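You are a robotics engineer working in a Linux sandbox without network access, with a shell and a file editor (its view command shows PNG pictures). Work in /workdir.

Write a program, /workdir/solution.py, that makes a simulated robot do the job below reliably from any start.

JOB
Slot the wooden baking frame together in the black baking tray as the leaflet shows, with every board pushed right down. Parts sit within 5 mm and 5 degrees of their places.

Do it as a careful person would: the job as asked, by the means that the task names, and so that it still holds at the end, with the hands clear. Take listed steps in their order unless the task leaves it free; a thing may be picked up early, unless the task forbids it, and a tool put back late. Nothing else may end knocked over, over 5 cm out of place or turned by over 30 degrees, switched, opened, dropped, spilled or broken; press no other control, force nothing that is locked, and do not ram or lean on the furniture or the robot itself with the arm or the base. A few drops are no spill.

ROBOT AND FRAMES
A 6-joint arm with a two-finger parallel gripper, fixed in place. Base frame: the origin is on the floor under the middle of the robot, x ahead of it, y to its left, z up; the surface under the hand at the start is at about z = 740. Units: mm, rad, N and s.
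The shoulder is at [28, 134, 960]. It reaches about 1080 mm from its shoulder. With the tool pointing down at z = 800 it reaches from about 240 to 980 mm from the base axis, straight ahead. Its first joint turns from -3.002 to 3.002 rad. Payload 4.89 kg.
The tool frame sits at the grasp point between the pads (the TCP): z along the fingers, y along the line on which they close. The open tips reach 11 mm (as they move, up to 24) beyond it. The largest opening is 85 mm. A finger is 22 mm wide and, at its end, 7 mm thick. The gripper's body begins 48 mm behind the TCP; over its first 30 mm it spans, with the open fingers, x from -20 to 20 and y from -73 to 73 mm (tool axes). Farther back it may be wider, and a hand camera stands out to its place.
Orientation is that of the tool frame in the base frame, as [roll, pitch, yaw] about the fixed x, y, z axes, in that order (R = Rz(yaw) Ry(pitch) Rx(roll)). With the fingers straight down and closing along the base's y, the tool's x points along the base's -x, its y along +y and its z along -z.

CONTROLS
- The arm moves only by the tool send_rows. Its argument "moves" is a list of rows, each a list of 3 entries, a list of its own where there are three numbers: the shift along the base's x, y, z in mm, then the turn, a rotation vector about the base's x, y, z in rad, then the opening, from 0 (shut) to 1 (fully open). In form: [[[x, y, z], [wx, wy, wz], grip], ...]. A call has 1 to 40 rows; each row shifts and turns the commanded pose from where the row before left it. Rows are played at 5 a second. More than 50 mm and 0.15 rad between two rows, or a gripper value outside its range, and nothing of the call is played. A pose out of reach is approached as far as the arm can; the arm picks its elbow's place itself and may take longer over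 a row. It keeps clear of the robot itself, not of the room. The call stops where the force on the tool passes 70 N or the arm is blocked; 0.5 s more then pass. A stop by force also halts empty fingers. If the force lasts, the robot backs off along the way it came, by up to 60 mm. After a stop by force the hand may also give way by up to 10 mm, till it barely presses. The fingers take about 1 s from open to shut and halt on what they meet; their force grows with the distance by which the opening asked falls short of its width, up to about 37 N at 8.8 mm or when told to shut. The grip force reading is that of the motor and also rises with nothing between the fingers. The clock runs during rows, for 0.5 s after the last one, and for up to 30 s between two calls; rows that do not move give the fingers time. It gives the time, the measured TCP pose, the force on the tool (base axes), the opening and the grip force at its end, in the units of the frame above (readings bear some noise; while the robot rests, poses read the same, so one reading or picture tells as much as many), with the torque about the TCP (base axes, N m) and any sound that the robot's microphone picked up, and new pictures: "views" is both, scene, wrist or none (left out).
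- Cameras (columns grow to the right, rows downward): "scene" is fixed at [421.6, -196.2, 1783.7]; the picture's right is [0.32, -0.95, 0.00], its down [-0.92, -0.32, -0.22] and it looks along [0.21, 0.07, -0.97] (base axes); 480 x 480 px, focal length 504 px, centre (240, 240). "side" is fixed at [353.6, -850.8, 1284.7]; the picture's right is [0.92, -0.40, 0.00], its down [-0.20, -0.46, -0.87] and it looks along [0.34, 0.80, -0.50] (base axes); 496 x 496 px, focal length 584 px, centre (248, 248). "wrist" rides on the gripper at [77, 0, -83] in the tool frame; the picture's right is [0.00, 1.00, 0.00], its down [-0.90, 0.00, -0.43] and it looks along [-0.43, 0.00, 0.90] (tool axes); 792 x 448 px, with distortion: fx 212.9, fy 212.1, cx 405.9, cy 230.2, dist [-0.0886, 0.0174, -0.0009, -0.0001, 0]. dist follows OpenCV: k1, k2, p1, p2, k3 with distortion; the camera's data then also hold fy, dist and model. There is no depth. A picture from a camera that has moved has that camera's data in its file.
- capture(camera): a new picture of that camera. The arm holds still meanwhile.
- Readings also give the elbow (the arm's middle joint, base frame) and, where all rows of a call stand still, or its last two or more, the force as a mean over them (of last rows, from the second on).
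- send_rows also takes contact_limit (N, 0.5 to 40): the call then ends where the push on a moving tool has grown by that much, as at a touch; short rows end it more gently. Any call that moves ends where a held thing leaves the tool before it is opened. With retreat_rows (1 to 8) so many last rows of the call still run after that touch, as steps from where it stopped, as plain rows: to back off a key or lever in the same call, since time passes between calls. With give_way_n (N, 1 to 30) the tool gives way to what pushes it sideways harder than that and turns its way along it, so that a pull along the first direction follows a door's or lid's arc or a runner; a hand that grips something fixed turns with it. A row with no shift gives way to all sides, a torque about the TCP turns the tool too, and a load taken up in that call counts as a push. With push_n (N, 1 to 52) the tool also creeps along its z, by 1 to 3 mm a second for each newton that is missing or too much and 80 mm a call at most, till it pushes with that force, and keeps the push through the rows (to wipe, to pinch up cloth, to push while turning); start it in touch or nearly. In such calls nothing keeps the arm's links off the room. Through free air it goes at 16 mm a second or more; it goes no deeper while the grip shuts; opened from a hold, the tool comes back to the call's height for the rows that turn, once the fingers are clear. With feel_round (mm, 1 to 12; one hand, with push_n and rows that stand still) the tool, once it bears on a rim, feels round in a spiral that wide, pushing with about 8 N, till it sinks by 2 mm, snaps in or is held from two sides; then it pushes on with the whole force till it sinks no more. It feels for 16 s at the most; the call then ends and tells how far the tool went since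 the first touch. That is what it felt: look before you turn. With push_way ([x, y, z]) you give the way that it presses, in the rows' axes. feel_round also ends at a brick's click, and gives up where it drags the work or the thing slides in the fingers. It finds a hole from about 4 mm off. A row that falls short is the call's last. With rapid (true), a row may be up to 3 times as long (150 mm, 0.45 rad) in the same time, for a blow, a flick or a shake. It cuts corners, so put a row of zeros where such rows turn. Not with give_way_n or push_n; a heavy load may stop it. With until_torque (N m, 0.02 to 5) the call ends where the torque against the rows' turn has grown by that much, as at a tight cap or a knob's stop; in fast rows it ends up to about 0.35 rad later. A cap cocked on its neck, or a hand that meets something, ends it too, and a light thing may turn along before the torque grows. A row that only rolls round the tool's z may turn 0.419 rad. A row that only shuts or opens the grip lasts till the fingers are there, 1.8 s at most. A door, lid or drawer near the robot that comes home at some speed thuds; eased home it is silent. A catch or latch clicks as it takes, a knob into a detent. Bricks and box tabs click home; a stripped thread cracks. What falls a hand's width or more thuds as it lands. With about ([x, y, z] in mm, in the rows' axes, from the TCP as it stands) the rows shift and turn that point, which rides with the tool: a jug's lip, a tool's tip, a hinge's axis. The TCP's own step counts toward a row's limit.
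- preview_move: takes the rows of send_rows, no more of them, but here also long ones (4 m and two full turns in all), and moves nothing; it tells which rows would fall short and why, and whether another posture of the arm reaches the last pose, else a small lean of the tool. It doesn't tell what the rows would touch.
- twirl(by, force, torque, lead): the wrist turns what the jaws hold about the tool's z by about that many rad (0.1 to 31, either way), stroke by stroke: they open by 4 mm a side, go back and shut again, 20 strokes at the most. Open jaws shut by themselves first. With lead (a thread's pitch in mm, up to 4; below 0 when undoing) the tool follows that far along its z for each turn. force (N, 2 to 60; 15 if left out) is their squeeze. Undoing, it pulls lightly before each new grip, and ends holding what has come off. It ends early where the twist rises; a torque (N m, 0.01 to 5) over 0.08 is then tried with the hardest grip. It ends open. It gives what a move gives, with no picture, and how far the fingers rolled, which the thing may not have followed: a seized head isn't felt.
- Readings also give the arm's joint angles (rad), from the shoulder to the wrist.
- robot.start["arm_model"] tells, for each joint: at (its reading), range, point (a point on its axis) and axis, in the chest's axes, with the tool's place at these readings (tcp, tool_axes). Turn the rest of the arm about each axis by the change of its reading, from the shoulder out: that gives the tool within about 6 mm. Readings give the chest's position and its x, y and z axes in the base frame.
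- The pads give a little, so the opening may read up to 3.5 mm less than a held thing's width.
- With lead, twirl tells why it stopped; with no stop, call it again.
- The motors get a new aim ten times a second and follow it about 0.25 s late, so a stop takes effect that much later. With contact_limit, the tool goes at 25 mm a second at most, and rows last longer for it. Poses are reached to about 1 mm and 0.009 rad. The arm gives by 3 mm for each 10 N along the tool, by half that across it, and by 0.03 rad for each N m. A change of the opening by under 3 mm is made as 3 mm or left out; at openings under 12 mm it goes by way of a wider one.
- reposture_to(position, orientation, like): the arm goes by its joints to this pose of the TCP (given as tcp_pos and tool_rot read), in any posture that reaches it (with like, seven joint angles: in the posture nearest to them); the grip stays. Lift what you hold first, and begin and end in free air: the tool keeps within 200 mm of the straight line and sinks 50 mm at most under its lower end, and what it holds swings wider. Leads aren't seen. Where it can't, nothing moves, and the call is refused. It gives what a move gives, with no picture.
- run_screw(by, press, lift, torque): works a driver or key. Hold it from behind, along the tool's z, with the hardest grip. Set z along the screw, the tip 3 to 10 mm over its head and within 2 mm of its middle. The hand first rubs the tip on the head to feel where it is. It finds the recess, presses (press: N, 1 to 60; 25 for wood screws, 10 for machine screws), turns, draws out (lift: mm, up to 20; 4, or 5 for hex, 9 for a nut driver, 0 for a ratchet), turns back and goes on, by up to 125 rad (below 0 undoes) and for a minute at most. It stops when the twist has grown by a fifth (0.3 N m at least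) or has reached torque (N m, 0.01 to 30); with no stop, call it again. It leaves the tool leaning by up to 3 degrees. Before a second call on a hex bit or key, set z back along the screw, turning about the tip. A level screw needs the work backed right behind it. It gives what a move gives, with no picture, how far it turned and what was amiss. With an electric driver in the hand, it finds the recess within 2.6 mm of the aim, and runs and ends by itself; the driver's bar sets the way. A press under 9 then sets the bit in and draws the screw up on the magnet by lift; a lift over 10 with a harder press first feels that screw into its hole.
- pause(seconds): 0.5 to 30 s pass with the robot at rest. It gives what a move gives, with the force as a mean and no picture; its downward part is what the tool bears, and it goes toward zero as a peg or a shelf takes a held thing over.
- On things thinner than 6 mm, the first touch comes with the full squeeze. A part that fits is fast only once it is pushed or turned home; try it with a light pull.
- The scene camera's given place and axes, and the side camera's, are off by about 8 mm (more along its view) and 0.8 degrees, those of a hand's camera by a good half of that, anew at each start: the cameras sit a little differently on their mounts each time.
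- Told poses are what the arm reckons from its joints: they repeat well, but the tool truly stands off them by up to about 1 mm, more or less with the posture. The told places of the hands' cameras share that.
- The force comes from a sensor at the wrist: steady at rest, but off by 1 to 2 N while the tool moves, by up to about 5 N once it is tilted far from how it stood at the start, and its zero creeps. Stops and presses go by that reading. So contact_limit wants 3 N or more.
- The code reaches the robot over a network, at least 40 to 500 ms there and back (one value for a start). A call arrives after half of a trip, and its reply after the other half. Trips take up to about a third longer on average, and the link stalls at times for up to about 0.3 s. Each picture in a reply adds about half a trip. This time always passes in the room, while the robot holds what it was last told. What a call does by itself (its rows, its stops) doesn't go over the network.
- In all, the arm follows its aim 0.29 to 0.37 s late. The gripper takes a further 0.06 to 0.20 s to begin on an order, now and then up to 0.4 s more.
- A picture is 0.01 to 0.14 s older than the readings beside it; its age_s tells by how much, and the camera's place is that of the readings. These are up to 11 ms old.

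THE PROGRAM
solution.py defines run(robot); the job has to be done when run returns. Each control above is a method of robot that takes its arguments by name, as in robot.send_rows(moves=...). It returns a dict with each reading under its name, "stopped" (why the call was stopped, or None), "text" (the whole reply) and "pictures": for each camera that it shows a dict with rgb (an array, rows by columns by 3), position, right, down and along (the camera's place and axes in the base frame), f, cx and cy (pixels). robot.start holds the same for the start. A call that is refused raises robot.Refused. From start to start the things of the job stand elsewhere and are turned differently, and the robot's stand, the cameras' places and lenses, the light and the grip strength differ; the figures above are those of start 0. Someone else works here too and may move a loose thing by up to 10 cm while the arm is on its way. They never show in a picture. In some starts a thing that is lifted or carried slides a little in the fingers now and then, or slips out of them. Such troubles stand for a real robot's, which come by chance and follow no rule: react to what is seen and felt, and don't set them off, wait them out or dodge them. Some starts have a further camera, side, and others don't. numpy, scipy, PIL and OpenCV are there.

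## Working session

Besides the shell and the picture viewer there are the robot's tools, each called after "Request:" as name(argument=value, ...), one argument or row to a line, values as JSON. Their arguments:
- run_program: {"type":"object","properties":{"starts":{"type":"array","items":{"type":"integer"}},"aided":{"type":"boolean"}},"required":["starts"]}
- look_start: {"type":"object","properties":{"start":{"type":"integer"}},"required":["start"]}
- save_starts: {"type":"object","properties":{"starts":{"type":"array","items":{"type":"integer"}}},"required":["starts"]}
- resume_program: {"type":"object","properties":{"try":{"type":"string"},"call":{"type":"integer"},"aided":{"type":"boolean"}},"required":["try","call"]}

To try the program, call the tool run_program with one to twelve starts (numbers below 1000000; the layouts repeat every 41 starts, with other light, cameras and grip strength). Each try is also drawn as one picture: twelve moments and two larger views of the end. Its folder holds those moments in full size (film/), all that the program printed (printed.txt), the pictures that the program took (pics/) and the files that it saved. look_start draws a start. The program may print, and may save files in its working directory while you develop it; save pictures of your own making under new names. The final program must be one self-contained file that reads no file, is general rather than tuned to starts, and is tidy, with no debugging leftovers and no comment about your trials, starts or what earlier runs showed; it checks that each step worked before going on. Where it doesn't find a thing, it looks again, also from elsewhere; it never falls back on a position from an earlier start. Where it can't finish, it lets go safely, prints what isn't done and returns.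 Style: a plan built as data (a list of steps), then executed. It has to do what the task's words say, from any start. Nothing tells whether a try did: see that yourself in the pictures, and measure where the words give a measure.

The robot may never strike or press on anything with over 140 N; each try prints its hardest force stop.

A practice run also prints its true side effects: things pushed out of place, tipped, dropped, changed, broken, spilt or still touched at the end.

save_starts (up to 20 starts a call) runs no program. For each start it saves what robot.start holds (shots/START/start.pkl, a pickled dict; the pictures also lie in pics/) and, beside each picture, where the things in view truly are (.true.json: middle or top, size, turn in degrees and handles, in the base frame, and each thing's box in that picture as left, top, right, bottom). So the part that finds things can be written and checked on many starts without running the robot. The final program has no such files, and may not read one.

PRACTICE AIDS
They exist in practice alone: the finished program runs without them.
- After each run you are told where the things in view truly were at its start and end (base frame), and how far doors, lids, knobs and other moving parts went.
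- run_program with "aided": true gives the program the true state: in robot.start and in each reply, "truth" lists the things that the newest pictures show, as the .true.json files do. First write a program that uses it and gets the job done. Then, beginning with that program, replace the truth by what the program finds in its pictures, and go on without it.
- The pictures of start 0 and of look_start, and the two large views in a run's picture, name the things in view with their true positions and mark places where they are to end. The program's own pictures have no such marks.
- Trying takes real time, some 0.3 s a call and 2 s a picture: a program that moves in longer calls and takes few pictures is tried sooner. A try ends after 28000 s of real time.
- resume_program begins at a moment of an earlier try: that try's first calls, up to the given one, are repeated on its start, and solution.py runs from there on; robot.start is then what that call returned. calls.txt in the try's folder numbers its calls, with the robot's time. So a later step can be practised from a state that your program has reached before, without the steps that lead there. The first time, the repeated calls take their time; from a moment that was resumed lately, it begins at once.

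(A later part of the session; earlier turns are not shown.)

Request:
run_program(
  starts=[72,82,83,84,85,86,87,88,89,90,91,92],
  aided=true,
)

```text
start 72: the program ran to its end; ended at 251 s after 134 calls; force stops 0; side effects: none; picture: runs/027_start72/film.png
truly, at the start (base frame, mm): black baking tray middle [698.0, -135.0, 748.0], turned -66.0 degrees; long board middle [659.0, 191.0, 775.0], turned -11.0 degrees; end board middle [658.0, -489.0, 775.0], turned -122.0 degrees; thin divider middle [604.0, -455.0, 775.0], turned -122.0 degrees; long board middle [646.0, 129.0, 775.0], turned -11.0 degrees; end board middle [766.0, -558.0, 775.0], turned -122.0 degrees; thin divider middle [712.0, -523.0, 775.0], turned -122.0 degrees
truly, at the end (base frame, mm): black baking tray middle [698.0, -135.0, 748.0], turned -66.0 degrees; long board middle [642.0, -159.0, 773.0], turned -66.0 degrees; end board middle [751.0, -254.0, 773.0], turned -156.0 degrees; thin divider middle [714.0, -174.0, 773.0], turned -155.0 degrees; long board middle [751.0, -109.0, 773.0], turned -66.0 degrees; end board middle [641.0, -14.0, 773.0], turned -156.0 degrees; thin divider middle [678.0, -94.0, 773.0], turned -156.0 degrees; baking frame leaflet middle [1004.0, -248.0, 873.0], turned -87.0 degrees; drying stand middle [653.0, 160.0, 751.0], turned -11.0 degrees; drying stand middle [685.0, -506.0, 751.0], turned -122.0 degrees
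The frame stands in the tray, with every board right down.

start 82: the program ran to its end; ended at 271 s after 141 calls; force stops 0; side effects: none; picture: runs/027_start82/film.png
truly, at the start (base frame, mm): black baking tray middle [719.0, -71.0, 748.0], turned 171.0 degrees; long board middle [715.0, 264.0, 775.0], turned -10.0 degrees; end board middle [614.0, -374.0, 775.0], turned -90.0 degrees; thin divider middle [550.0, -374.0, 775.0], turned -90.0 degrees; long board middle [704.0, 201.0, 775.0], turned -10.0 degrees; end board middle [742.0, -373.0, 775.0], turned -90.0 degrees; thin divider middle [678.0, -374.0, 775.0], turned -90.0 degrees; drying stand middle [710.0, 233.0, 751.0], turned -10.0 degrees
truly, at the end (base frame, mm): black baking tray middle [719.0, -71.0, 748.0], turned 171.0 degrees; long board middle [710.0, -130.0, 773.0], turned -9.0 degrees; end board middle [849.0, -91.0, 773.0], turned -98.0 degrees; thin divider middle [763.0, -77.0, 773.0], turned -98.0 degrees; long board middle [728.0, -12.0, 773.0], turned -9.0 degrees; end board middle [589.0, -51.0, 773.0], turned 82.0 degrees; thin divider middle [676.0, -65.0, 773.0], turned -98.0 degrees; drying stand middle [710.0, 233.0, 751.0], turned -10.0 degrees; baking frame leaflet middle [1021.0, -123.0, 873.0], turned -93.0 degrees; drying stand middle [646.0, -374.0, 751.0], turned -90.0 degrees
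slot in the first end board: the tray is not where it was
The frame stands in the tray, with every board right down.

start 83: the program ran to its end; ended at 317 s after 164 calls; force stops 0; side effects: none; picture: runs/027_start83/film.png
truly, at the start (base frame, mm): black baking tray middle [714.0, -110.0, 748.0], turned 172.0 degrees; long board middle [770.0, 116.0, 775.0], turned 0.0 degrees; end board middle [742.0, -509.0, 775.0], turned -126.0 degrees; thin divider middle [690.0, -471.0, 775.0], turned -126.0 degrees; long board middle [770.0, 52.0, 775.0], turned 0.0 degrees; end board middle [845.0, -585.0, 775.0], turned -126.0 degrees; thin divider middle [793.0, -547.0, 775.0], turned -126.0 degrees
truly, at the end (base frame, mm): black baking tray middle [714.0, -110.0, 748.0], turned 172.0 degrees; long board middle [708.0, -168.0, 773.0], turned -8.0 degrees; end board middle [847.0, -128.0, 773.0], turned -98.0 degrees; thin divider middle [760.0, -115.0, 773.0], turned -98.0 degrees; long board middle [725.0, -50.0, 773.0], turned -8.0 degrees; end board middle [586.0, -91.0, 773.0], turned -98.0 degrees; thin divider middle [673.0, -103.0, 773.0], turned -98.0 degrees; drying stand middle [770.0, 84.0, 751.0], turned 0.0 degrees; baking frame leaflet middle [1065.0, -299.0, 873.0], turned -88.0 degrees
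slot in the first end board: the tray is not where it was
slot in the second divider: the thin divider does not go right down
The frame stands in the tray, with every board right down.

start 84: the program ran to its end; ended at 314 s after 143 calls; force stops 0; side effects: none; picture: runs/027_start84/film.png
truly, at the start (base frame, mm): black baking tray middle [810.0, -178.0, 748.0], turned 120.0 degrees; long board middle [806.0, 168.0, 775.0], turned -21.0 degrees; end board middle [756.0, -511.0, 775.0], turned -73.0 degrees; thin divider middle [695.0, -530.0, 775.0], turned -73.0 degrees; long board middle [783.0, 109.0, 775.0], turned -21.0 degrees; end board middle [878.0, -474.0, 775.0], turned -73.0 degrees; thin divider middle [817.0, -493.0, 775.0], turned -73.0 degrees
truly, at the end (base frame, mm): black baking tray middle [810.0, -178.0, 748.0], turned 120.0 degrees; long board middle [758.0, -208.0, 773.0], turned -61.0 degrees; end board middle [875.0, -293.0, 773.0], turned -151.0 degrees; thin divider middle [832.0, -216.0, 773.0], turned -150.0 degrees; long board middle [863.0, -148.0, 773.0], turned -61.0 degrees; end board middle [746.0, -63.0, 773.0], turned -151.0 degrees; thin divider middle [789.0, -139.0, 773.0], turned -150.0 degrees; baking frame leaflet middle [1162.0, -111.0, 873.0], turned -87.0 degrees; drying stand middle [794.0, 138.0, 751.0], turned -21.0 degrees; drying stand middle [789.0, -502.0, 751.0], turned -73.0 degrees
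The frame stands in the tray, with every board right down.

start 85: the program ran to its end; ended at 464 s after 190 calls; force stops 0; side effects: none; picture: runs/027_start85/film.png
truly, at the start (base frame, mm): black baking tray middle [694.0, -210.0, 748.0], turned -123.0 degrees; long board middle [711.0, 155.0, 775.0], turned -24.0 degrees; end board middle [662.0, -544.0, 775.0], turned -104.0 degrees; thin divider middle [600.0, -528.0, 775.0], turned -104.0 degrees; long board middle [685.0, 96.0, 775.0], turned -24.0 degrees; end board middle [786.0, -575.0, 775.0], turned -104.0 degrees; thin divider middle [724.0, -559.0, 775.0], turned -104.0 degrees
truly, at the end (base frame, mm): black baking tray middle [694.0, -210.0, 748.0], turned -123.0 degrees; long board middle [644.0, -177.0, 773.0], turned 57.0 degrees; end board middle [621.0, -320.0, 773.0], turned -33.0 degrees; thin divider middle [670.0, -247.0, 773.0], turned -33.0 degrees; long board middle [744.0, -243.0, 773.0], turned 57.0 degrees; end board middle [767.0, -100.0, 773.0], turned 147.0 degrees; thin divider middle [718.0, -174.0, 773.0], turned -33.0 degrees; baking frame leaflet middle [1037.0, -298.0, 873.0], turned -96.0 degrees; drying stand middle [689.0, -551.0, 751.0], turned -104.0 degrees; drying stand middle [698.0, 125.0, 751.0], turned -24.0 degrees
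slot in the first end board: the end board has slipped out of the fingers
The frame stands in the tray, with every board right down.

start 86: the program ran to its end; ended at 279 s after 134 calls; force stops 0; side effects: none; picture: runs/027_start86/film.png
truly, at the start (base frame, mm): black baking tray middle [588.0, -51.0, 748.0], turned 90.0 degrees; long board middle [648.0, 228.0, 775.0], turned -2.0 degrees; end board middle [619.0, -451.0, 775.0], turned -100.0 degrees; thin divider middle [556.0, -440.0, 775.0], turned -100.0 degrees; long board middle [646.0, 164.0, 775.0], turned -2.0 degrees; end board middle [745.0, -472.0, 775.0], turned -100.0 degrees; thin divider middle [682.0, -462.0, 775.0], turned -100.0 degrees; drying stand middle [647.0, 196.0, 751.0], turned -2.0 degrees
truly, at the end (base frame, mm): black baking tray middle [588.0, -51.0, 748.0], turned 90.0 degrees; long board middle [530.0, -49.0, 773.0], turned -90.0 degrees; end board middle [589.0, -182.0, 773.0], turned 179.0 degrees; thin divider middle [590.0, -94.0, 773.0], turned 179.0 degrees; long board middle [650.0, -51.0, 773.0], turned -90.0 degrees; end board middle [590.0, 82.0, 773.0], turned 179.0 degrees; thin divider middle [590.0, -6.0, 773.0], turned 179.0 degrees; drying stand middle [647.0, 196.0, 751.0], turned -2.0 degrees; baking frame leaflet middle [939.0, -160.0, 873.0], turned -81.0 degrees
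The frame stands in the tray, with every board right down.

start 87: the program ran to its end; ended at 265 s after 133 calls; force stops 0; side effects: none; picture: runs/027_start87/film.png
truly, at the start (base frame, mm): black baking tray middle [619.0, -84.0, 748.0], turned -26.0 degrees; long board middle [719.0, 240.0, 775.0], turned 12.0 degrees; end board middle [536.0, -425.0, 775.0], turned -94.0 degrees; thin divider middle [472.0, -420.0, 775.0], turned -94.0 degrees; long board middle [733.0, 177.0, 775.0], turned 12.0 degrees; end board middle [664.0, -434.0, 775.0], turned -94.0 degrees; thin divider middle [600.0, -430.0, 775.0], turned -94.0 degrees; drying stand middle [568.0, -427.0, 751.0], turned -94.0 degrees
truly, at the end (base frame, mm): black baking tray middle [619.0, -84.0, 748.0], turned -26.0 degrees; long board middle [593.0, -138.0, 773.0], turned -26.0 degrees; end board middle [738.0, -140.0, 773.0], turned -115.0 degrees; thin divider middle [659.0, -103.0, 773.0], turned -115.0 degrees; long board middle [645.0, -29.0, 773.0], turned -26.0 degrees; end board middle [500.0, -27.0, 773.0], turned -116.0 degrees; thin divider middle [580.0, -64.0, 773.0], turned -116.0 degrees; drying stand middle [726.0, 209.0, 751.0], turned 12.0 degrees; baking frame leaflet middle [952.0, -114.0, 873.0], turned -97.0 degrees; drying stand middle [568.0, -427.0, 751.0], turned -94.0 degrees
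The frame stands in the tray, with every board right down.

start 88: the program ran to its end; ended at 298 s after 127 calls; force stops 0; side effects: none; picture: runs/027_start88/film.png
truly, at the start (base frame, mm): black baking tray middle [729.0, -132.0, 748.0], turned 85.0 degrees; long board middle [628.0, 148.0, 775.0], turned 3.0 degrees; end board middle [600.0, -472.0, 775.0], turned -113.0 degrees; thin divider middle [541.0, -447.0, 775.0], turned -113.0 degrees; long board middle [631.0, 84.0, 775.0], turned 3.0 degrees; end board middle [718.0, -522.0, 775.0], turned -113.0 degrees; thin divider middle [659.0, -497.0, 775.0], turned -113.0 degrees
truly, at the end (base frame, mm): black baking tray middle [729.0, -132.0, 748.0], turned 85.0 degrees; long board middle [670.0, -128.0, 773.0], turned 85.0 degrees; end board middle [718.0, -264.0, 773.0], turned 176.0 degrees; thin divider middle [726.0, -176.0, 773.0], turned 176.0 degrees; long board middle [789.0, -137.0, 773.0], turned 85.0 degrees; end board middle [740.0, -1.0, 773.0], turned 175.0 degrees; thin divider middle [734.0, -89.0, 773.0], turned 176.0 degrees; baking frame leaflet middle [960.0, -233.0, 873.0], turned -87.0 degrees; drying stand middle [629.0, 116.0, 751.0], turned 3.0 degrees; drying stand middle [630.0, -485.0, 751.0], turned -113.0 degrees
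The frame stands in the tray, with every board right down.

start 89: the program ran to its end; ended at 287 s after 140 calls; force stops 0; side effects: none; picture: runs/027_start89/film.png
truly, at the start (base frame, mm): black baking tray middle [721.0, -221.0, 748.0], turned -102.0 degrees; long board middle [745.0, 118.0, 775.0], turned 17.0 degrees; end board middle [646.0, -549.0, 775.0], turned -124.0 degrees; thin divider middle [593.0, -513.0, 775.0], turned -124.0 degrees; long board middle [764.0, 56.0, 775.0], turned 17.0 degrees; end board middle [752.0, -620.0, 775.0], turned -124.0 degrees; thin divider middle [699.0, -585.0, 775.0], turned -124.0 degrees
truly, at the end (base frame, mm): black baking tray middle [721.0, -221.0, 748.0], turned -102.0 degrees; long board middle [781.0, -236.0, 773.0], turned 77.0 degrees; end board middle [693.0, -351.0, 773.0], turned 167.0 degrees; thin divider middle [713.0, -265.0, 773.0], turned 167.0 degrees; long board middle [664.0, -208.0, 773.0], turned 77.0 degrees; end board middle [750.0, -93.0, 773.0], turned 167.0 degrees; thin divider middle [732.0, -179.0, 773.0], turned 167.0 degrees; baking frame leaflet middle [1057.0, -124.0, 873.0], turned -87.0 degrees; drying stand middle [755.0, 87.0, 751.0], turned 17.0 degrees; drying stand middle [672.0, -567.0, 751.0], turned -124.0 degrees
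The frame stands in the tray, with every board right down.

start 90: the program ran to its end; ended at 295 s after 139 calls; force stops 0; side effects: none; picture: runs/027_start90/film.png
truly, at the start (base frame, mm): black baking tray middle [778.0, -140.0, 748.0], turned -179.0 degrees; long board middle [785.0, 301.0, 775.0], turned -22.0 degrees; end board middle [735.0, -384.0, 775.0], turned -100.0 degrees; thin divider middle [672.0, -373.0, 775.0], turned -100.0 degrees; long board middle [761.0, 242.0, 775.0], turned -22.0 degrees; end board middle [861.0, -406.0, 775.0], turned -100.0 degrees; thin divider middle [798.0, -395.0, 775.0], turned -100.0 degrees; drying stand middle [767.0, -390.0, 751.0], turned -100.0 degrees
truly, at the end (base frame, mm): black baking tray middle [778.0, -140.0, 748.0], turned -179.0 degrees; long board middle [778.0, -81.0, 773.0], turned 0.0 degrees; end board middle [647.0, -142.0, 773.0], turned -89.0 degrees; thin divider middle [735.0, -141.0, 773.0], turned -89.0 degrees; long board middle [780.0, -201.0, 773.0], turned 0.0 degrees; end board middle [911.0, -140.0, 773.0], turned -90.0 degrees; thin divider middle [823.0, -141.0, 773.0], turned -89.0 degrees; drying stand middle [767.0, -390.0, 751.0], turned -100.0 degrees; baking frame leaflet middle [1102.0, -19.0, 873.0], turned -90.0 degrees
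The frame stands in the tray, with every board right down.

start 91: the program ran to its end; ended at 285 s after 147 calls; force stops 0; side effects: none; picture: runs/027_start91/film.png
truly, at the start (base frame, mm): black baking tray middle [710.0, -62.0, 748.0], turned -17.0 degrees; long board middle [720.0, 244.0, 775.0], turned -7.0 degrees; end board middle [733.0, -436.0, 775.0], turned -104.0 degrees; thin divider middle [671.0, -420.0, 775.0], turned -104.0 degrees; long board middle [712.0, 180.0, 775.0], turned -7.0 degrees; end board middle [857.0, -468.0, 775.0], turned -104.0 degrees; thin divider middle [795.0, -452.0, 775.0], turned -104.0 degrees; drying stand middle [764.0, -444.0, 751.0], turned -104.0 degrees; drying stand middle [716.0, 212.0, 751.0], turned -7.0 degrees
truly, at the end (base frame, mm): black baking tray middle [710.0, -62.0, 748.0], turned -17.0 degrees; long board middle [693.0, -121.0, 773.0], turned -17.0 degrees; end board middle [837.0, -102.0, 773.0], turned -107.0 degrees; thin divider middle [753.0, -77.0, 773.0], turned -107.0 degrees; long board middle [729.0, -6.0, 773.0], turned -17.0 degrees; end board middle [584.0, -25.0, 773.0], turned -107.0 degrees; thin divider middle [669.0, -51.0, 773.0], turned -107.0 degrees; drying stand middle [716.0, 212.0, 751.0], turned -7.0 degrees; baking frame leaflet middle [1067.0, -74.0, 873.0], turned -89.0 degrees
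The frame stands in the tray, with every board right down.

start 92: the program ran to its end; ended at 325 s after 132 calls; force stops 0; side effects: none; picture: runs/027_start92/film.png
truly, at the start (base frame, mm): black baking tray middle [757.0, -53.0, 748.0], turned -99.0 degrees; long board middle [828.0, 297.0, 775.0], turned 8.0 degrees; end board middle [752.0, -405.0, 775.0], turned -75.0 degrees; thin divider middle [690.0, -421.0, 775.0], turned -75.0 degrees; long board middle [836.0, 233.0, 775.0], turned 8.0 degrees; end board middle [876.0, -372.0, 775.0], turned -75.0 degrees; thin divider middle [814.0, -388.0, 775.0], turned -75.0 degrees; drying stand middle [783.0, -397.0, 751.0], turned -75.0 degrees
truly, at the end (base frame, mm): black baking tray middle [757.0, -53.0, 748.0], turned -99.0 degrees; long board middle [698.0, -45.0, 773.0], turned 81.0 degrees; end board middle [736.0, -185.0, 773.0], turned -10.0 degrees; thin divider middle [750.0, -98.0, 773.0], turned -9.0 degrees; long board middle [816.0, -65.0, 773.0], turned 81.0 degrees; end board middle [778.0, 76.0, 773.0], turned -9.0 degrees; thin divider middle [765.0, -11.0, 773.0], turned -9.0 degrees; baking frame leaflet middle [1122.0, 49.0, 873.0], turned -88.0 degrees; drying stand middle [832.0, 265.0, 751.0], turned 8.0 degrees; drying stand middle [783.0, -397.0, 751.0], turned -75.0 degrees
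The frame stands in the tray, with every board right down.
```

```bash
cd /workdir; ls; ls dev; wc -l dev/part1_vision.py dev/part2_job.py; cat dev/build.sh
```

```text
dev
pics
runs
shots
solution.py
start0
b2.py
build.sh
bundle.py
col.py
core.py
drop.py
ev.py
exp_head.py
fitgeo.py
geo.py
held.pkl
held_set.py
layouts.py
lg
loose.pkl
loose_set.py
mover.py
o.png
part1_v015.bak
part1_v018.bak
part1_v023.bak
part1_vision.py
part2_job.py
part2_v015.bak
part2_v018.bak
part2_v023.bak
rec.py
rs
sheet.py
sheet_scene_0.png
sheet_scene_12.png
sheet_scene_24.png
sheet_scene_36.png
sheet_side_0.png
sheet_side_12.png
sheet_side_24.png
sheet_side_36.png
shim.py
sm
t.png
t.py
t2.png
t_2.py
t_cal.py
t_cover.py
t_edge.py
t_h2.py
t_h3.py
t_h4.py
t_held.py
t_jam.py
t_len.py
t_loose.py
t_nb.py
t_patch.py
t_scene.py
t_y.py
test_survey.py
truth.txt
  549 dev/part1_vision.py
  758 dev/part2_job.py
 1307 total
#!/bin/bash
cd /workdir; cat dev/part1_vision.py dev/part2_job.py > dev/core.py
if [ "$1" = final ]; then cp dev/core.py solution.py; else cat dev/core.py $1 dev/shim.py > solution.py; fi
python3 -c "import solution"
```

```bash
cd /workdir; cat dev/part1_vision.py
```

```text
"""Slot the wooden baking frame together in the black baking tray.

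The fixed camera tells roughly where things are. The hand camera, calibrated on
the tray, then measures each thing by fitting its known edges to the picture.
Lengths are in mm, angles in rad, forces in N; poses are 4 x 4 matrices.
"""
from collections import Counter
from contextlib import suppress
from dataclasses import dataclass
from typing import Callable

import cv2
import numpy as np
from scipy.spatial.transform import Rotation

GAMMA = 2.2
TABLE = 740.0
STAND_TOP, PEG_TOP = TABLE + 6.0, TABLE + 22.0
TRAY_FLOOR = TABLE + 4.0
HEIGHT = 58.0                      # of every board
SLOT_DEPTH, CHAMFER = 29.3, 2.0
RAIL_Y, END_X, DIVIDER_X = 60.0, 132.0, 44.0    # places, from the tray's middle
THICK_SLOT, THIN_SLOT = 15.4, 10.3
BITE = 11.0                        # the TCP grips this far under a board's top


# ---------------------------------------------------------------- geometry

def pose(at=(0, 0, 0), turn=(0, 0, 0)):
    matrix = np.eye(4)
    matrix[:3, :3] = Rotation.from_rotvec(turn).as_matrix()
    matrix[:3, 3] = at
    return matrix


def level(x, y, z, yaw=0.0):
    return pose((x, y, z), (0, 0, yaw))


def lifted(frame, by):
    return pose((0, 0, by)) @ frame


def at_height(frame, z):
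    return lifted(frame, z - frame[2, 3])


def apply(frame, points):
    return points @ frame[:3, :3].T + frame[:3, 3]


def turn_of(frame):
    return Rotation.from_matrix(frame[:3, :3]).as_rotvec()


def yaw_of(frame):
    return np.arctan2(frame[1, 0], frame[0, 0])


def wrap(angle, period=2 * np.pi):
    return (angle + period / 2) % period - period / 2


def unit(vectors):
    return vectors / np.linalg.norm(vectors, axis=-1, keepdims=True)


def apart(a, b):
    return np.linalg.norm(a[:2, 3] - b[:2, 3])


def upright(frame):
    """The frame with its tilt taken out."""
    return level(*frame[:3, 3], yaw_of(frame))


def facing(frame, yaw):
    """The frame or its half turn about z, whichever points nearer to yaw."""
    return frame if abs(wrap(yaw_of(frame) - yaw)) <= np.pi / 2 else frame @ level(0, 0, 0, np.pi)


def hidden_by(boxes, frame, eye, points):
    """Which points the boxes (low and high corners in the frame) hide from the eye."""
    back = np.linalg.inv(frame)
    eye = apply(back, eye)
    rays = apply(back, points) - eye + 1e-7
    a = (boxes[None, :, 0] - eye) / rays[:, None]
    b = (boxes[None, :, 1] - eye) / rays[:, None]
    enter, leave = np.minimum(a, b).max(2), np.maximum(a, b).min(2)
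    short = 1 - 1.5 / np.linalg.norm(rays, axis=1)[:, None]
    return ((enter < leave) & (enter < short) & (leave > 0)).any(1)


inv = np.linalg.inv
DOWN = pose(turn=(0, np.pi, 0))    # fingers down, hand camera on the side of -x
HOLD = inv(pose((0, 0, HEIGHT / 2 - BITE)) @ DOWN)     # a gripped board, in the tool frame


# ------------------------------------------------------------------ shapes

class Shape:
    """An outline in x and z, drawn out along y, with points along its edges."""

    def __init__(self, name, colour, outline, width, boxes, core):
        self.name, self.colour = name, colour
        outline = np.array(outline, float)
        self.half = np.array([outline[:, 0].max(), width / 2, outline[:, 1].max()])
        self.boxes = np.sort(np.array(boxes, float), axis=1) + [[0.1], [-0.1]]
        self.core = np.array(core, float)
        corners = np.insert(outline, 1, 0, axis=1)
        ahead = np.roll(corners, -1, axis=0)
        y = np.array([0.0, 1.0, 0.0])
        normals = np.cross(y, unit(ahead - corners))
        normals *= np.sign((normals * corners).sum(1) @ np.linalg.norm(ahead - corners, axis=1))
        side = y * width / 2
        rows = []
        for i, (a, b) in enumerate(zip(corners, ahead)):
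            for p, q, other in ((a - side, b - side, -y), (a + side, b + side, y),
                                (a - side, a + side, normals[i - 1])):
                length = np.linalg.norm(q - p)
                if length > 6:
                    count = int(length / (1.5 if length < 16 else 3))
                    rows += [(p + s * unit(q - p), unit(q - p), normals[i], other)
                             for s in np.linspace(2, length - 2, count)]
        self.points, self.tangents, self.face_a, self.face_b = np.array(rows).transpose(1, 0, 2)


def board(name, length, thickness, slots, slots_up):
    """A board on its edge, with slots (middle, width) cut to half its height."""
    x, y, z = length / 2, thickness / 2, HEIGHT / 2
    root = z - SLOT_DEPTH
    walls = sorted([-x, x] + [side * middle + wall * width / 2 for middle, width in slots
                              for side in (-1, 1) for wall in (-1, 1)])
    outline, boxes = [], [((-x, -y, -z), (x, y, root))]
    core = [(u, 0, -z / 2) for u in np.linspace(4 - x, x - 4, 10)]
    for a, b in zip(walls[::2], walls[1::2]):
        outline += [(a, root), (a, z - CHAMFER), (a + CHAMFER, z),
                    (b - CHAMFER, z), (b, z - CHAMFER), (b, root)]
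        boxes += [((a, -y, root), (b, y, z - CHAMFER)), ((a + CHAMFER, -y, root), (b - CHAMFER, y, z))]
        core += [(u, 0, z - 5) for u in np.linspace(a + 5, b - 5, 2 + int((b - a) / 50))]
    outline[0], outline[-1] = (-x, -z), (x, -z)
    flip = np.array([1, 1, 1 if slots_up else -1])
    return Shape(name, "wood", np.array(outline) * flip[::2], thickness,
                 np.array(boxes) * flip, np.array(core) * flip)


def tray(length, width, height, wall):
    x, y, z = length / 2, width / 2, height / 2
    walls = [((-x, s * y, -z), (x, s * (y - wall), z)) for s in (-1, 1)]
    walls += [((s * x, -y, -z), (s * (x - wall), y, z)) for s in (-1, 1)]
    core = [(u, s * (y - 7), z) for u in np.linspace(7 - x, x - 7, 8) for s in (-1, 1)]
    core += [(s * (x - 7), v, z) for v in np.linspace(7 - y, y - 7, 6) for s in (-1, 1)]
    return Shape("baking tray", "black", [(-x, -z), (x, -z), (x, z), (-x, z)], width,
                 walls + [((-x, -y, -z), (x, y, wall - z))], core)


TRAY = tray(332, 192, 15.6, 3)
LONG = board("long board", 320, 14, [(END_X, THICK_SLOT), (DIVIDER_X, THIN_SLOT)], True)
END = board("end board", 180, 14, [(RAIL_Y, THICK_SLOT)], False)
DIVIDER = board("thin divider", 180, 9, [(RAIL_Y, THICK_SLOT)], False)

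# How far a fit may move a thing along and about its own axes (standard deviations).
ON_TABLE = (30, 30, 0.02, 1e-4, 1e-4, 0.3)
SEATED = (30, 30, 0.3, 0.003, 0.001, 0.3)
STANDING = (30, 30, 2, 0.003, 0.001, 0.3)
FALLEN = (30, 30, 30, 0.4, 0.2, 0.3)
IN_HAND = (10, 2, 8, 0.002, 1e-4, 0.01)
MOUNT = (6, 6, 10, 0.01, 0.01, 0.01)


@dataclass(eq=False)
class Thing:
    shape: Shape
    pose: np.ndarray
    slack: tuple = STANDING
    score: float = 0.0             # 0 till the hand camera has measured it
    matches: int = 0
    contrast: float = 0.065        # the least step in a picture that counts as one of its edges


def cuts(standing, other):
    """Whether the foot of a standing board would be inside the other, so that it can't be there."""
    foot = np.outer(np.linspace(-0.8, 0.8, 9), [1, 0, 0]) * standing.shape.half - [0, 0, HEIGHT / 2 - 2]
    foot = apply(inv(other.pose) @ standing.pose, foot)
    return (np.abs(foot) < other.shape.half + 2).all(1).mean() > 0.5


# ------------------------------------------------------------------ vision

class View:
    """A picture with its camera, and maps of the colours that matter."""

    def __init__(self, picture, mount=np.eye(4), tool=None, opening=0.0):
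        self.rgb = np.asarray(picture["rgb"], np.float32)
        axes = np.column_stack([picture[key] for key in ("right", "down", "along")])
        self.told = pose(picture["position"], Rotation.from_matrix(axes).as_rotvec())
        self.camera = self.told @ mount
        self.focal = np.array([picture["f"], picture.get("fy", picture["f"])])
        self.centre = np.array([picture["cx"], picture["cy"]]) - 0.5
        self.dist = picture.get("dist", np.zeros(5))
        self.tool, gap = tool, opening / 2
        finger = [((-22, gap, -120), (22, gap + 45, -12)), ((-14, gap - 2, -20), (14, gap + 22, 26))]
        self.gripper = np.sort([((-22, -50, -120), (22, 50, -52)), *finger, *np.multiply(finger, [1, -1, 1])], axis=1)
        self.light = (self.rgb / 255) ** GAMMA
        self.maps = self.colour_maps()

    def colour_maps(self):
        smooth = cv2.GaussianBlur(self.rgb, (0, 0), 0.7)
        pixels = smooth[::4, ::4].reshape(-1, 3)
        light = pixels.min(1)
        table = np.median(pixels[light >= np.percentile(light, 80)], axis=0)
        r, g, b = np.moveaxis(smooth / table, 2, 0)

        def ramp(value, low, high):
            return np.clip((value - low) / (high - low), 0, 1)

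        warmth, redness = (r - b) / (r + b + 0.1), (r - g) / (r + g + 0.1)
        wood = np.maximum(ramp(warmth, 0.11, 0.19) * ramp(redness, 0.025, 0.055),
                          ramp(warmth, 0.05, 0.09) * ramp(redness, 0.04, 0.065))
        grey, dim = (1 - wood) * ramp(warmth, -0.28, -0.2), ramp(g, 0.62, 0.5)
        slopes = np.array(np.gradient(np.log(smooth + 30), axis=(0, 1)))
        edge = ramp(np.sqrt((slopes ** 2).sum((0, 3))), 0.025, 0.12)
        return {"wood": wood, "black": grey * dim, "bare": grey * (1 - dim), "blue": 1 - wood - grey, "edge": edge,
                "rough": 1 - cv2.erode(grey * (1 - dim) * (1 - edge), np.ones((3, 3)))}

    def pixels(self, local):
        """Pixels of points in the camera's own frame; far off the picture if behind it."""
        depth = np.maximum(local[..., 2], 1.0)
        x, y = np.clip(local[..., 0] / depth, -4, 4), np.clip(local[..., 1] / depth, -4, 4)
        k1, k2, p1, p2, k3 = self.dist
        r2 = x * x + y * y
        gain = 1 + r2 * (k1 + r2 * (k2 + r2 * k3))
        bent = np.stack([x * gain + 2 * p1 * x * y + p2 * (r2 + 2 * x * x),
                         y * gain + 2 * p2 * x * y + p1 * (r2 + 2 * y * y)], axis=-1)
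        return bent * self.focal + self.centre

    def project(self, points):
        return self.pixels(apply(inv(self.camera), points))

    def shows(self, points, others=(), border=4, hand=True):
        """Which points lie in the picture, hidden neither by the hand nor by the others."""
        pixels, eye = self.project(points), self.camera[:3, 3]
        seen = ((pixels > border) & (pixels < np.array(self.rgb.shape[1::-1]) - border)).all(1)
        if hand and self.tool is not None:
            seen &= ~hidden_by(self.gripper, self.tool, eye, points)
        for other in others:
            seen &= ~hidden_by(other.shape.boxes, other.pose, eye, points)
        return seen

    def beyond(self, points):
        """Points far out on the same lines of sight."""
        return points + 3 * (points - self.camera[:3, 3])

    def tells(self, points, colour, others):
        """Which points are in view, with nothing else of that colour in front of them or behind."""
        alike = [other for other in others if other.shape.colour == colour]
        rest = [other for other in others if other.shape.colour != colour]
        return self.shows(points, rest) & self.shows(self.beyond(points), alike, hand=False)


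def sample(image, pixels):
    pixels = pixels.astype(np.float32)
    return cv2.remap(image, pixels[..., 0], pixels[..., 1], cv2.INTER_LINEAR, borderMode=cv2.BORDER_REPLICATE)


def rate(view, shape, rest, spots, others=()):
    """How well the picture shows the shape at each spot (x, y, yaw), from 0 to 1.

    rest is its pose at the spot (0, 0, 0). Its colour must lie within its outline, and not round it.
    """
    half = np.abs(rest[:3, :3]) @ shape.half
    cos, sin = np.cos(spots[:, 2:]), np.sin(spots[:, 2:])
    eye = view.camera[:2, 3] - spots[:, :2]
    eye = np.hstack([cos * eye[:, :1] + sin * eye[:, 1:], cos * eye[:, 1:] - sin * eye[:, :1]])

    def mean(colour, x, y, z):
        x, y, z = np.broadcast_arrays(spots[:, :1] + cos * x - sin * y, spots[:, 1:2] + sin * x + cos * y, z)
        points = np.stack([x, y, z], axis=-1)
        seen = view.tells(points.reshape(-1, 3), colour, others).reshape(x.shape)
        return (sample(view.maps[colour], view.project(points)) * seen).sum(1), seen.sum(1)

    inside, count = mean(shape.colour, *apply(rest, shape.core).T)
    score = inside / np.maximum(count, 0.35 * len(shape.core))
    for axis in (0, 1):
        spill = count = 0
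        for side in (-1, 1):
            broad = half[1 - axis] > 20
            ring = [np.linspace(-0.8, 0.8, 8) * half[1 - axis] if broad else 0] * 2
            ring[axis] = side * (half[axis] + (6 if broad else np.array([6, 15, 25])))
            z = rest[2, 3] + np.where(side * eye[:, axis:axis + 1] > half[axis] + 6, -half[2], half[2])
            total, seen = mean(shape.colour, *ring, z)
            spill, count = spill + total, count + seen
        score *= 1 - (spill + 0.15) / (count + 0.5)
    return score


def grid(middle, reach, step):
    """All spots (x, y, yaw) within reach of the middle."""
    axes = [m + s * np.arange(-round(r / s), round(r / s) + 1) for m, r, s in zip(middle, reach, step)]
    return np.stack(np.meshgrid(*axes, indexing="ij"), axis=-1).reshape(-1, 3)


def search(view, shape, rest, spots, others=(), most=1):
    """The best of the spots for the shape, each clear of the better ones, as things."""
    probes = apply(rest, shape.core)[[0, 4, 9]]
    likely = np.zeros(len(spots))
    cos, sin = np.cos(spots[:, 2]), np.sin(spots[:, 2])
    size = np.array(view.rgb.shape[1::-1]) - 1
    for x, y, z in probes:
        points = np.column_stack([spots[:, 0] + cos * x - sin * y, spots[:, 1] + sin * x + cos * y,
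                                  np.full(len(spots), z)])
        u, v = np.clip(view.project(points), 0, size).round().astype(int).T
        likely += view.maps[shape.colour][v, u]
    spots = spots[likely >= min(1.5, likely.max())]
    scores = np.concatenate([rate(view, shape, rest, part, others)
                             for part in np.array_split(spots, 1 + len(spots) // 3000)])
    found = []
    while len(found) < most and scores.max() > 0:
        best = spots[scores.argmax()]
        near = grid(best, (4, 4, 0.03), (1.4, 1.4, 0.01))
        fine = rate(view, shape, rest, near, others)
        x, y, yaw = near[fine > fine.max() - 0.01].mean(0)
        found.append(Thing(shape, level(x, y, 0, yaw) @ rest, score=fine.max()))
        offset = apply(inv(level(x, y, 0, yaw)), np.column_stack([spots[:, :2], 0 * scores]))
        room = np.abs(rest[:2, :3]) @ shape.half + 25
        scores = np.where((np.abs(offset[:, :2]) < room).all(1), 0, scores)
    return found


def find_edges(view, thing, others, reach):
    """Match the thing's edges with those in the picture, up to reach pixels away.

    Gives the numbers of the shape's points that were sought, and for each of them
    the edge's pixel and normal in the picture and how far off that is (nan for none).
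    """
    shape = thing.shape
    sight = unit(apply(inv(thing.pose), view.camera[:3, 3]) - shape.points)
    a, b = (sight * shape.face_a).sum(1), (sight * shape.face_b).sum(1)
    usable = (np.maximum(a, b) > 0.1) & (np.minimum(a, b) < 0.004)
    coarse = reach > 3
    if not coarse and shape is not TRAY:
        square = np.abs((shape.face_a * shape.face_b).sum(1)) < 0.1
        usable |= square & (np.minimum(a, b) > 0.05)
    index = np.flatnonzero(usable)
    index = index[view.shows(apply(thing.pose, shape.points[index]), [thing, *others], border=8)]
    if not len(index):
        return index, np.zeros((0, 2)), np.zeros((0, 2)), np.zeros(0)
    points = shape.points[index]
    pixels = view.project(apply(thing.pose, points))
    along = unit(view.project(apply(thing.pose, points + 0.5 * shape.tangents[index])) - pixels)
    outward = view.project(apply(thing.pose, points + shape.face_a[index] + shape.face_b[index])) - pixels
    normals = along[:, ::-1] * [1, -1]
    normals *= np.where((normals * outward).sum(1) < 0, -1, 1)[:, None]

    steps = np.arange(-reach - 1, reach + 1.01, 0.25)
    image = view.maps[shape.colour] if coarse else view.light
    profile = sum(sample(image, (pixels + k * along)[:, None] + steps[:, None] * normals[:, None])
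                  for k in (-1, 0, 1)) / 3
    drop = profile[:, :-6] - profile[:, 6:]
    strength = drop / 0.25 if coarse else np.linalg.norm(drop, axis=2) / (
        thing.contrast * GAMMA * profile.mean((1, 2))[:, None] ** (1 - 1 / GAMMA) + 1e-4)
    steps = steps[3:-3]
    before, here, after = strength[:, :-2], strength[:, 1:-1], strength[:, 2:]
    peaks = (here >= before) & (here >= after) & (here > 1)
    best = (peaks * here * np.exp(-0.5 * (steps[1:-1] / reach) ** 2)).argmax(1)
    rows = np.arange(len(best))
    before, here, after = before[rows, best], here[rows, best], after[rows, best]
    shift = steps[best + 1] + 0.125 * (before - after) / np.minimum(before - 2 * here + after, -1e-6)
    return index, pixels + shift[:, None] * normals, normals, np.where(peaks[rows, best], shift, np.nan)


def fit(views, things, others=(), calibrate=False, reaches=(10, 6, 4, 2.5, 2, 1.5)):
    """Move the things till their edges lie on those of the pictures.

    With calibrate, the hand camera's place on its mount is fitted too. Each thing's
    score becomes the share of its edges that match, in the view where that is least;
    its matches count them in all views.
    """
    starts = [thing.pose for thing in things]
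    mount = inv(views[0].told) @ views[0].camera
    slack = np.concatenate([thing.slack for thing in things] + [MOUNT if calibrate else [1e-6] * 6])
    change = np.zeros(len(slack))
    for reach in reaches:
        blocks, misses = [], []
        hits, sought = np.zeros((2, len(things), len(views)))
        for v, view in enumerate(views):
            for t, thing in enumerate(things):
                rest = [other for other in (*things, *others) if other is not thing]
                index, pixels, normals, off = find_edges(view, thing, rest, reach)
                found = np.isfinite(off)
                points, pixels, normals = thing.shape.points[index[found]], pixels[found], normals[found]
                to_camera = inv(view.camera) @ thing.pose
                local = apply(to_camera, points)
                miss = ((view.pixels(local) - pixels) * normals).sum(1)
                slope = np.column_stack([((view.pixels(local + 0.01 * axis) - pixels) * normals).sum(1) - miss
                                         for axis in np.eye(3)]) / 0.01
                own = slope @ to_camera[:3, :3]
                block = np.zeros((len(miss), len(slack)))
                block[:, 6 * t:6 * t + 6] = np.hstack([own, np.cross(points, own)])
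                block[:, -6:] = -np.hstack([slope, np.cross(local, slope)])
                blocks.append(block)
                misses.append(miss)
                hits[t, v], sought[t, v] = (np.abs(miss) < 0.8).sum(), max(len(index), 30)
        jacobian, miss = np.vstack(blocks) * slack, np.concatenate(misses)
        step = np.zeros(len(slack))
        for scale in reach * np.array([1, 0.6, 0.4, 0.3, 0.2, 0.2, 0.2]):
            weighted = jacobian.T / (1 + ((miss + jacobian @ step) / scale) ** 2)
            step = -np.linalg.solve(weighted @ jacobian + np.eye(len(slack)), weighted @ miss + change / slack)
        change += step * slack
        moves = [pose(part[:3], part[3:]) for part in change.reshape(-1, 6)]
        for t, thing in enumerate(things):
            thing.pose, thing.score, thing.matches = starts[t] @ moves[t], min(hits[t] / sought[t]), hits[t].sum()
        for view in views:
            view.camera = view.told @ mount @ moves[-1]


def fit_lengthwise(view, thing, others, span):
    """Slide a board along its length till its ends and slots match the picture, and fit it there.

    Tells whether the picture leaves no doubt about that place.
    """
    shape, eye = thing.shape, view.camera[:3, 3]
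    x, y = np.meshgrid(np.arange(-shape.half[0] - span, shape.half[0] + span, 0.7),
                       np.array([-0.7, 0, 0.7]) * shape.half[1])
    top = apply(thing.pose, np.column_stack([x.ravel(), y.ravel(), np.full(x.size, shape.half[2])]))
    top = top[view.tells(top, "wood", others)]
    if not len(top):
        return False
    wooden = 2 * sample(view.maps["wood"], view.project(top)[None])[0] - 1
    across = shape.points[np.abs(shape.points[:, 1]) < 0.6 * shape.half[1]]
    shifts, gains = np.arange(-span, span + 0.1, 0.5), []
    for shift in shifts:
        moved = Thing(shape, thing.pose @ pose((shift, 0, 0)))
        edges = apply(moved.pose, across)
        seen = view.shows(edges, [moved, *others])
        gains.append(wooden[hidden_by(shape.boxes, moved.pose, eye, view.beyond(top))].sum()
                     + 2 * sample(view.maps["edge"], view.project(edges)[None])[0] @ seen
                     - 20 * (shift / span) ** 2)
    gains = np.array(gains)
    best = shifts[gains.argmax()]
    thing.pose = thing.pose @ pose((best, 0, 0))
    fit([view], [thing], others, reaches=(2.5, 2.5, 2, 1.5))
    return gains.max() - gains[np.abs(shifts - best) > 4].max() > 6


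def survey(view, shape, rest, most, others=(), middle=(720, -120), reach=(400, 720)):
    """Search a stretch of the table for the shape, turned any way; not in the tray, if it is among the others."""
    spots = grid((*middle, 0), (*reach, 0), (6, 6, 1))
    centres = spots + [0, 0, rest[2, 3]]
    u, v = np.clip(view.project(centres), 0, np.array(view.rgb.shape[1::-1]) - 1).round().astype(int).T
    free = (view.maps[shape.colour][v, u] > 0.4) & view.tells(centres, shape.colour, others)
    for other in others:
        if other.shape is TRAY:
            free &= (np.abs(apply(inv(other.pose), centres)[:, :2]) > TRAY.half[:2] + 8).any(1)
    if not free.any():
        return []
    yaws = np.arange(0, np.pi if rest[2, 2] > 0.99 else 2 * np.pi, 8 / shape.half[0])
    spots = np.column_stack([np.repeat(spots[free, :2], len(yaws), axis=0), np.tile(yaws, free.sum())])
    return search(view, shape, rest, spots, others, most)


def resting(shape, base, roll=0.0):
    """The shape's pose when it is rolled about its length and its lowest edge is at the height base."""
    turn = pose(turn=(roll, 0, 0))
    return lifted(turn, base + np.abs(turn[2, :3]) @ shape.half)


def sight_tray(view, guess):
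    """Where the picture shows a black patch of the tray's size: near the guess, or else farther off."""
    for rise in (0, 10, -10, 20, -20):
        rest = resting(TRAY, TABLE + rise)
        found = search(view, TRAY, rest, grid((*guess[:2, 3], yaw_of(guess)), (24, 24, 0.1), (4, 4, 0.025)))
        if not found or found[0].score < 0.7:
            found = survey(view, TRAY, rest, 1, (), guess[:2, 3], (140, 140)) + found
        if found and found[0].score > 0.55:
            return facing(found[0].pose, yaw_of(guess))
    return None


def cover(view, board):
    """How much of the board's upper half, where it is in view, shows as wood."""
    points = apply(board.pose, board.shape.core[board.shape.core[:, 2] > 0])
    points = points[view.shows(points)]
    return sample(view.maps["wood"], view.project(points)[None]).mean() if len(points) else 0.0


def footing(view, board, others):
    """The height of what an upright board stands on: the blue plate of a stand, or the table."""
    beside = grid((0, 0, 0), (30, 20, 0), (5, 4, 1))
    beside = apply(at_height(board.pose, STAND_TOP), beside[np.abs(beside[:, 1]) > 10])
    beside = beside[view.shows(beside, [board, *others])]
    plate = sample(view.maps["blue"], view.project(beside)[None]).mean() if len(beside) else 1
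    return STAND_TOP if plate > 0.2 else TABLE


def left_edge(view, x, y):
    """The y at which the table ends, going left from a point on it."""
    pixels = view.project(grid((x, y + 200, TABLE), (120, 200, 0), (4, 4, 1))).reshape(61, -1, 2)
    boards = cv2.dilate(sample(view.maps["wood"], pixels), np.ones((15, 15)))
    rough = (sample(view.maps["rough"], pixels) * (1 - boards)).mean(0)
    return y + 4 * np.append(rough > 0.5, True).argmax()


def sight_standing(view, shapes, middle, others):
    """The boards that stand round the middle, each as the one of the shapes that fits it best."""
    rough = [thing for thing in survey(view, shapes[0], resting(shapes[0], STAND_TOP), 5, others, middle, (200, 200))
             if thing.score > 0.3]
    found = []
    for thing in rough:
        rest = [*others, *(other for other in rough if other is not thing)]
        tries = [Thing(shape, at_height(thing.pose, footing(view, thing, rest) + HEIGHT / 2)) for shape in shapes]
        for board in tries:
            fit([view], [board], rest, reaches=(8, 4, 2.5))
            fit_lengthwise(view, board, rest, 20)
        found.append(max(tries, key=lambda board: board.score))
    return [board for board in found if board.score > 0.6]


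def sight_again(view, boards, others):
    """Those of the boards that still stand about where they were."""
    for board in boards:
        fit([view], [board], [*others, *(other for other in boards if other is not board)], reaches=(4, 2.5, 2))
    return [board for board in boards if board.score > 0.3]


def maybe_fallen(view, shape, middle, others):
    """The ways in which a board could lie, lean or stand near the middle, the likeliest first."""
    rests = [resting(shape, base, roll) for roll in np.radians([0, 30, 60, 90]) for base in (TABLE, PEG_TOP)]
    rests.append(resting(shape, STAND_TOP + HEIGHT, np.pi / 2))
    found = [thing for rest in rests for thing in survey(view, shape, rest, 1, others, middle, (160, 160))]
    return sorted((thing for thing in found if thing.score > 0.3), key=lambda thing: -thing.score)


def sight_fallen(views, guesses, others):
    """Fit the guesses, and the same with the other edge on top, to several views; gives the best."""
    tries = [Thing(guess.shape, guess.pose @ pose(turn=(roll, 0, 0)), FALLEN)
             for guess in guesses for roll in (0, np.pi)]
    for thing in tries:
        fit(views, [thing], others, reaches=(16, 12, 8, 6, 4, 2.5, 2))
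    best = max(tries, key=lambda thing: thing.score * thing.matches)
    fit(views, [best], others, reaches=(4, 2.5, 2, 1.5))
    return best if best.score > 0.5 else None


def sight_held(view, shape, others):
    """How the board lies between the fingers; None if the picture does not tell."""
    thing = Thing(shape, view.tool @ HOLD, IN_HAND, contrast=0.03)
    fit([view], [thing], others, reaches=(10, 6, 4, 2.5))
    return thing if fit_lengthwise(view, thing, others, 12) and thing.score > 0.5 else None
```

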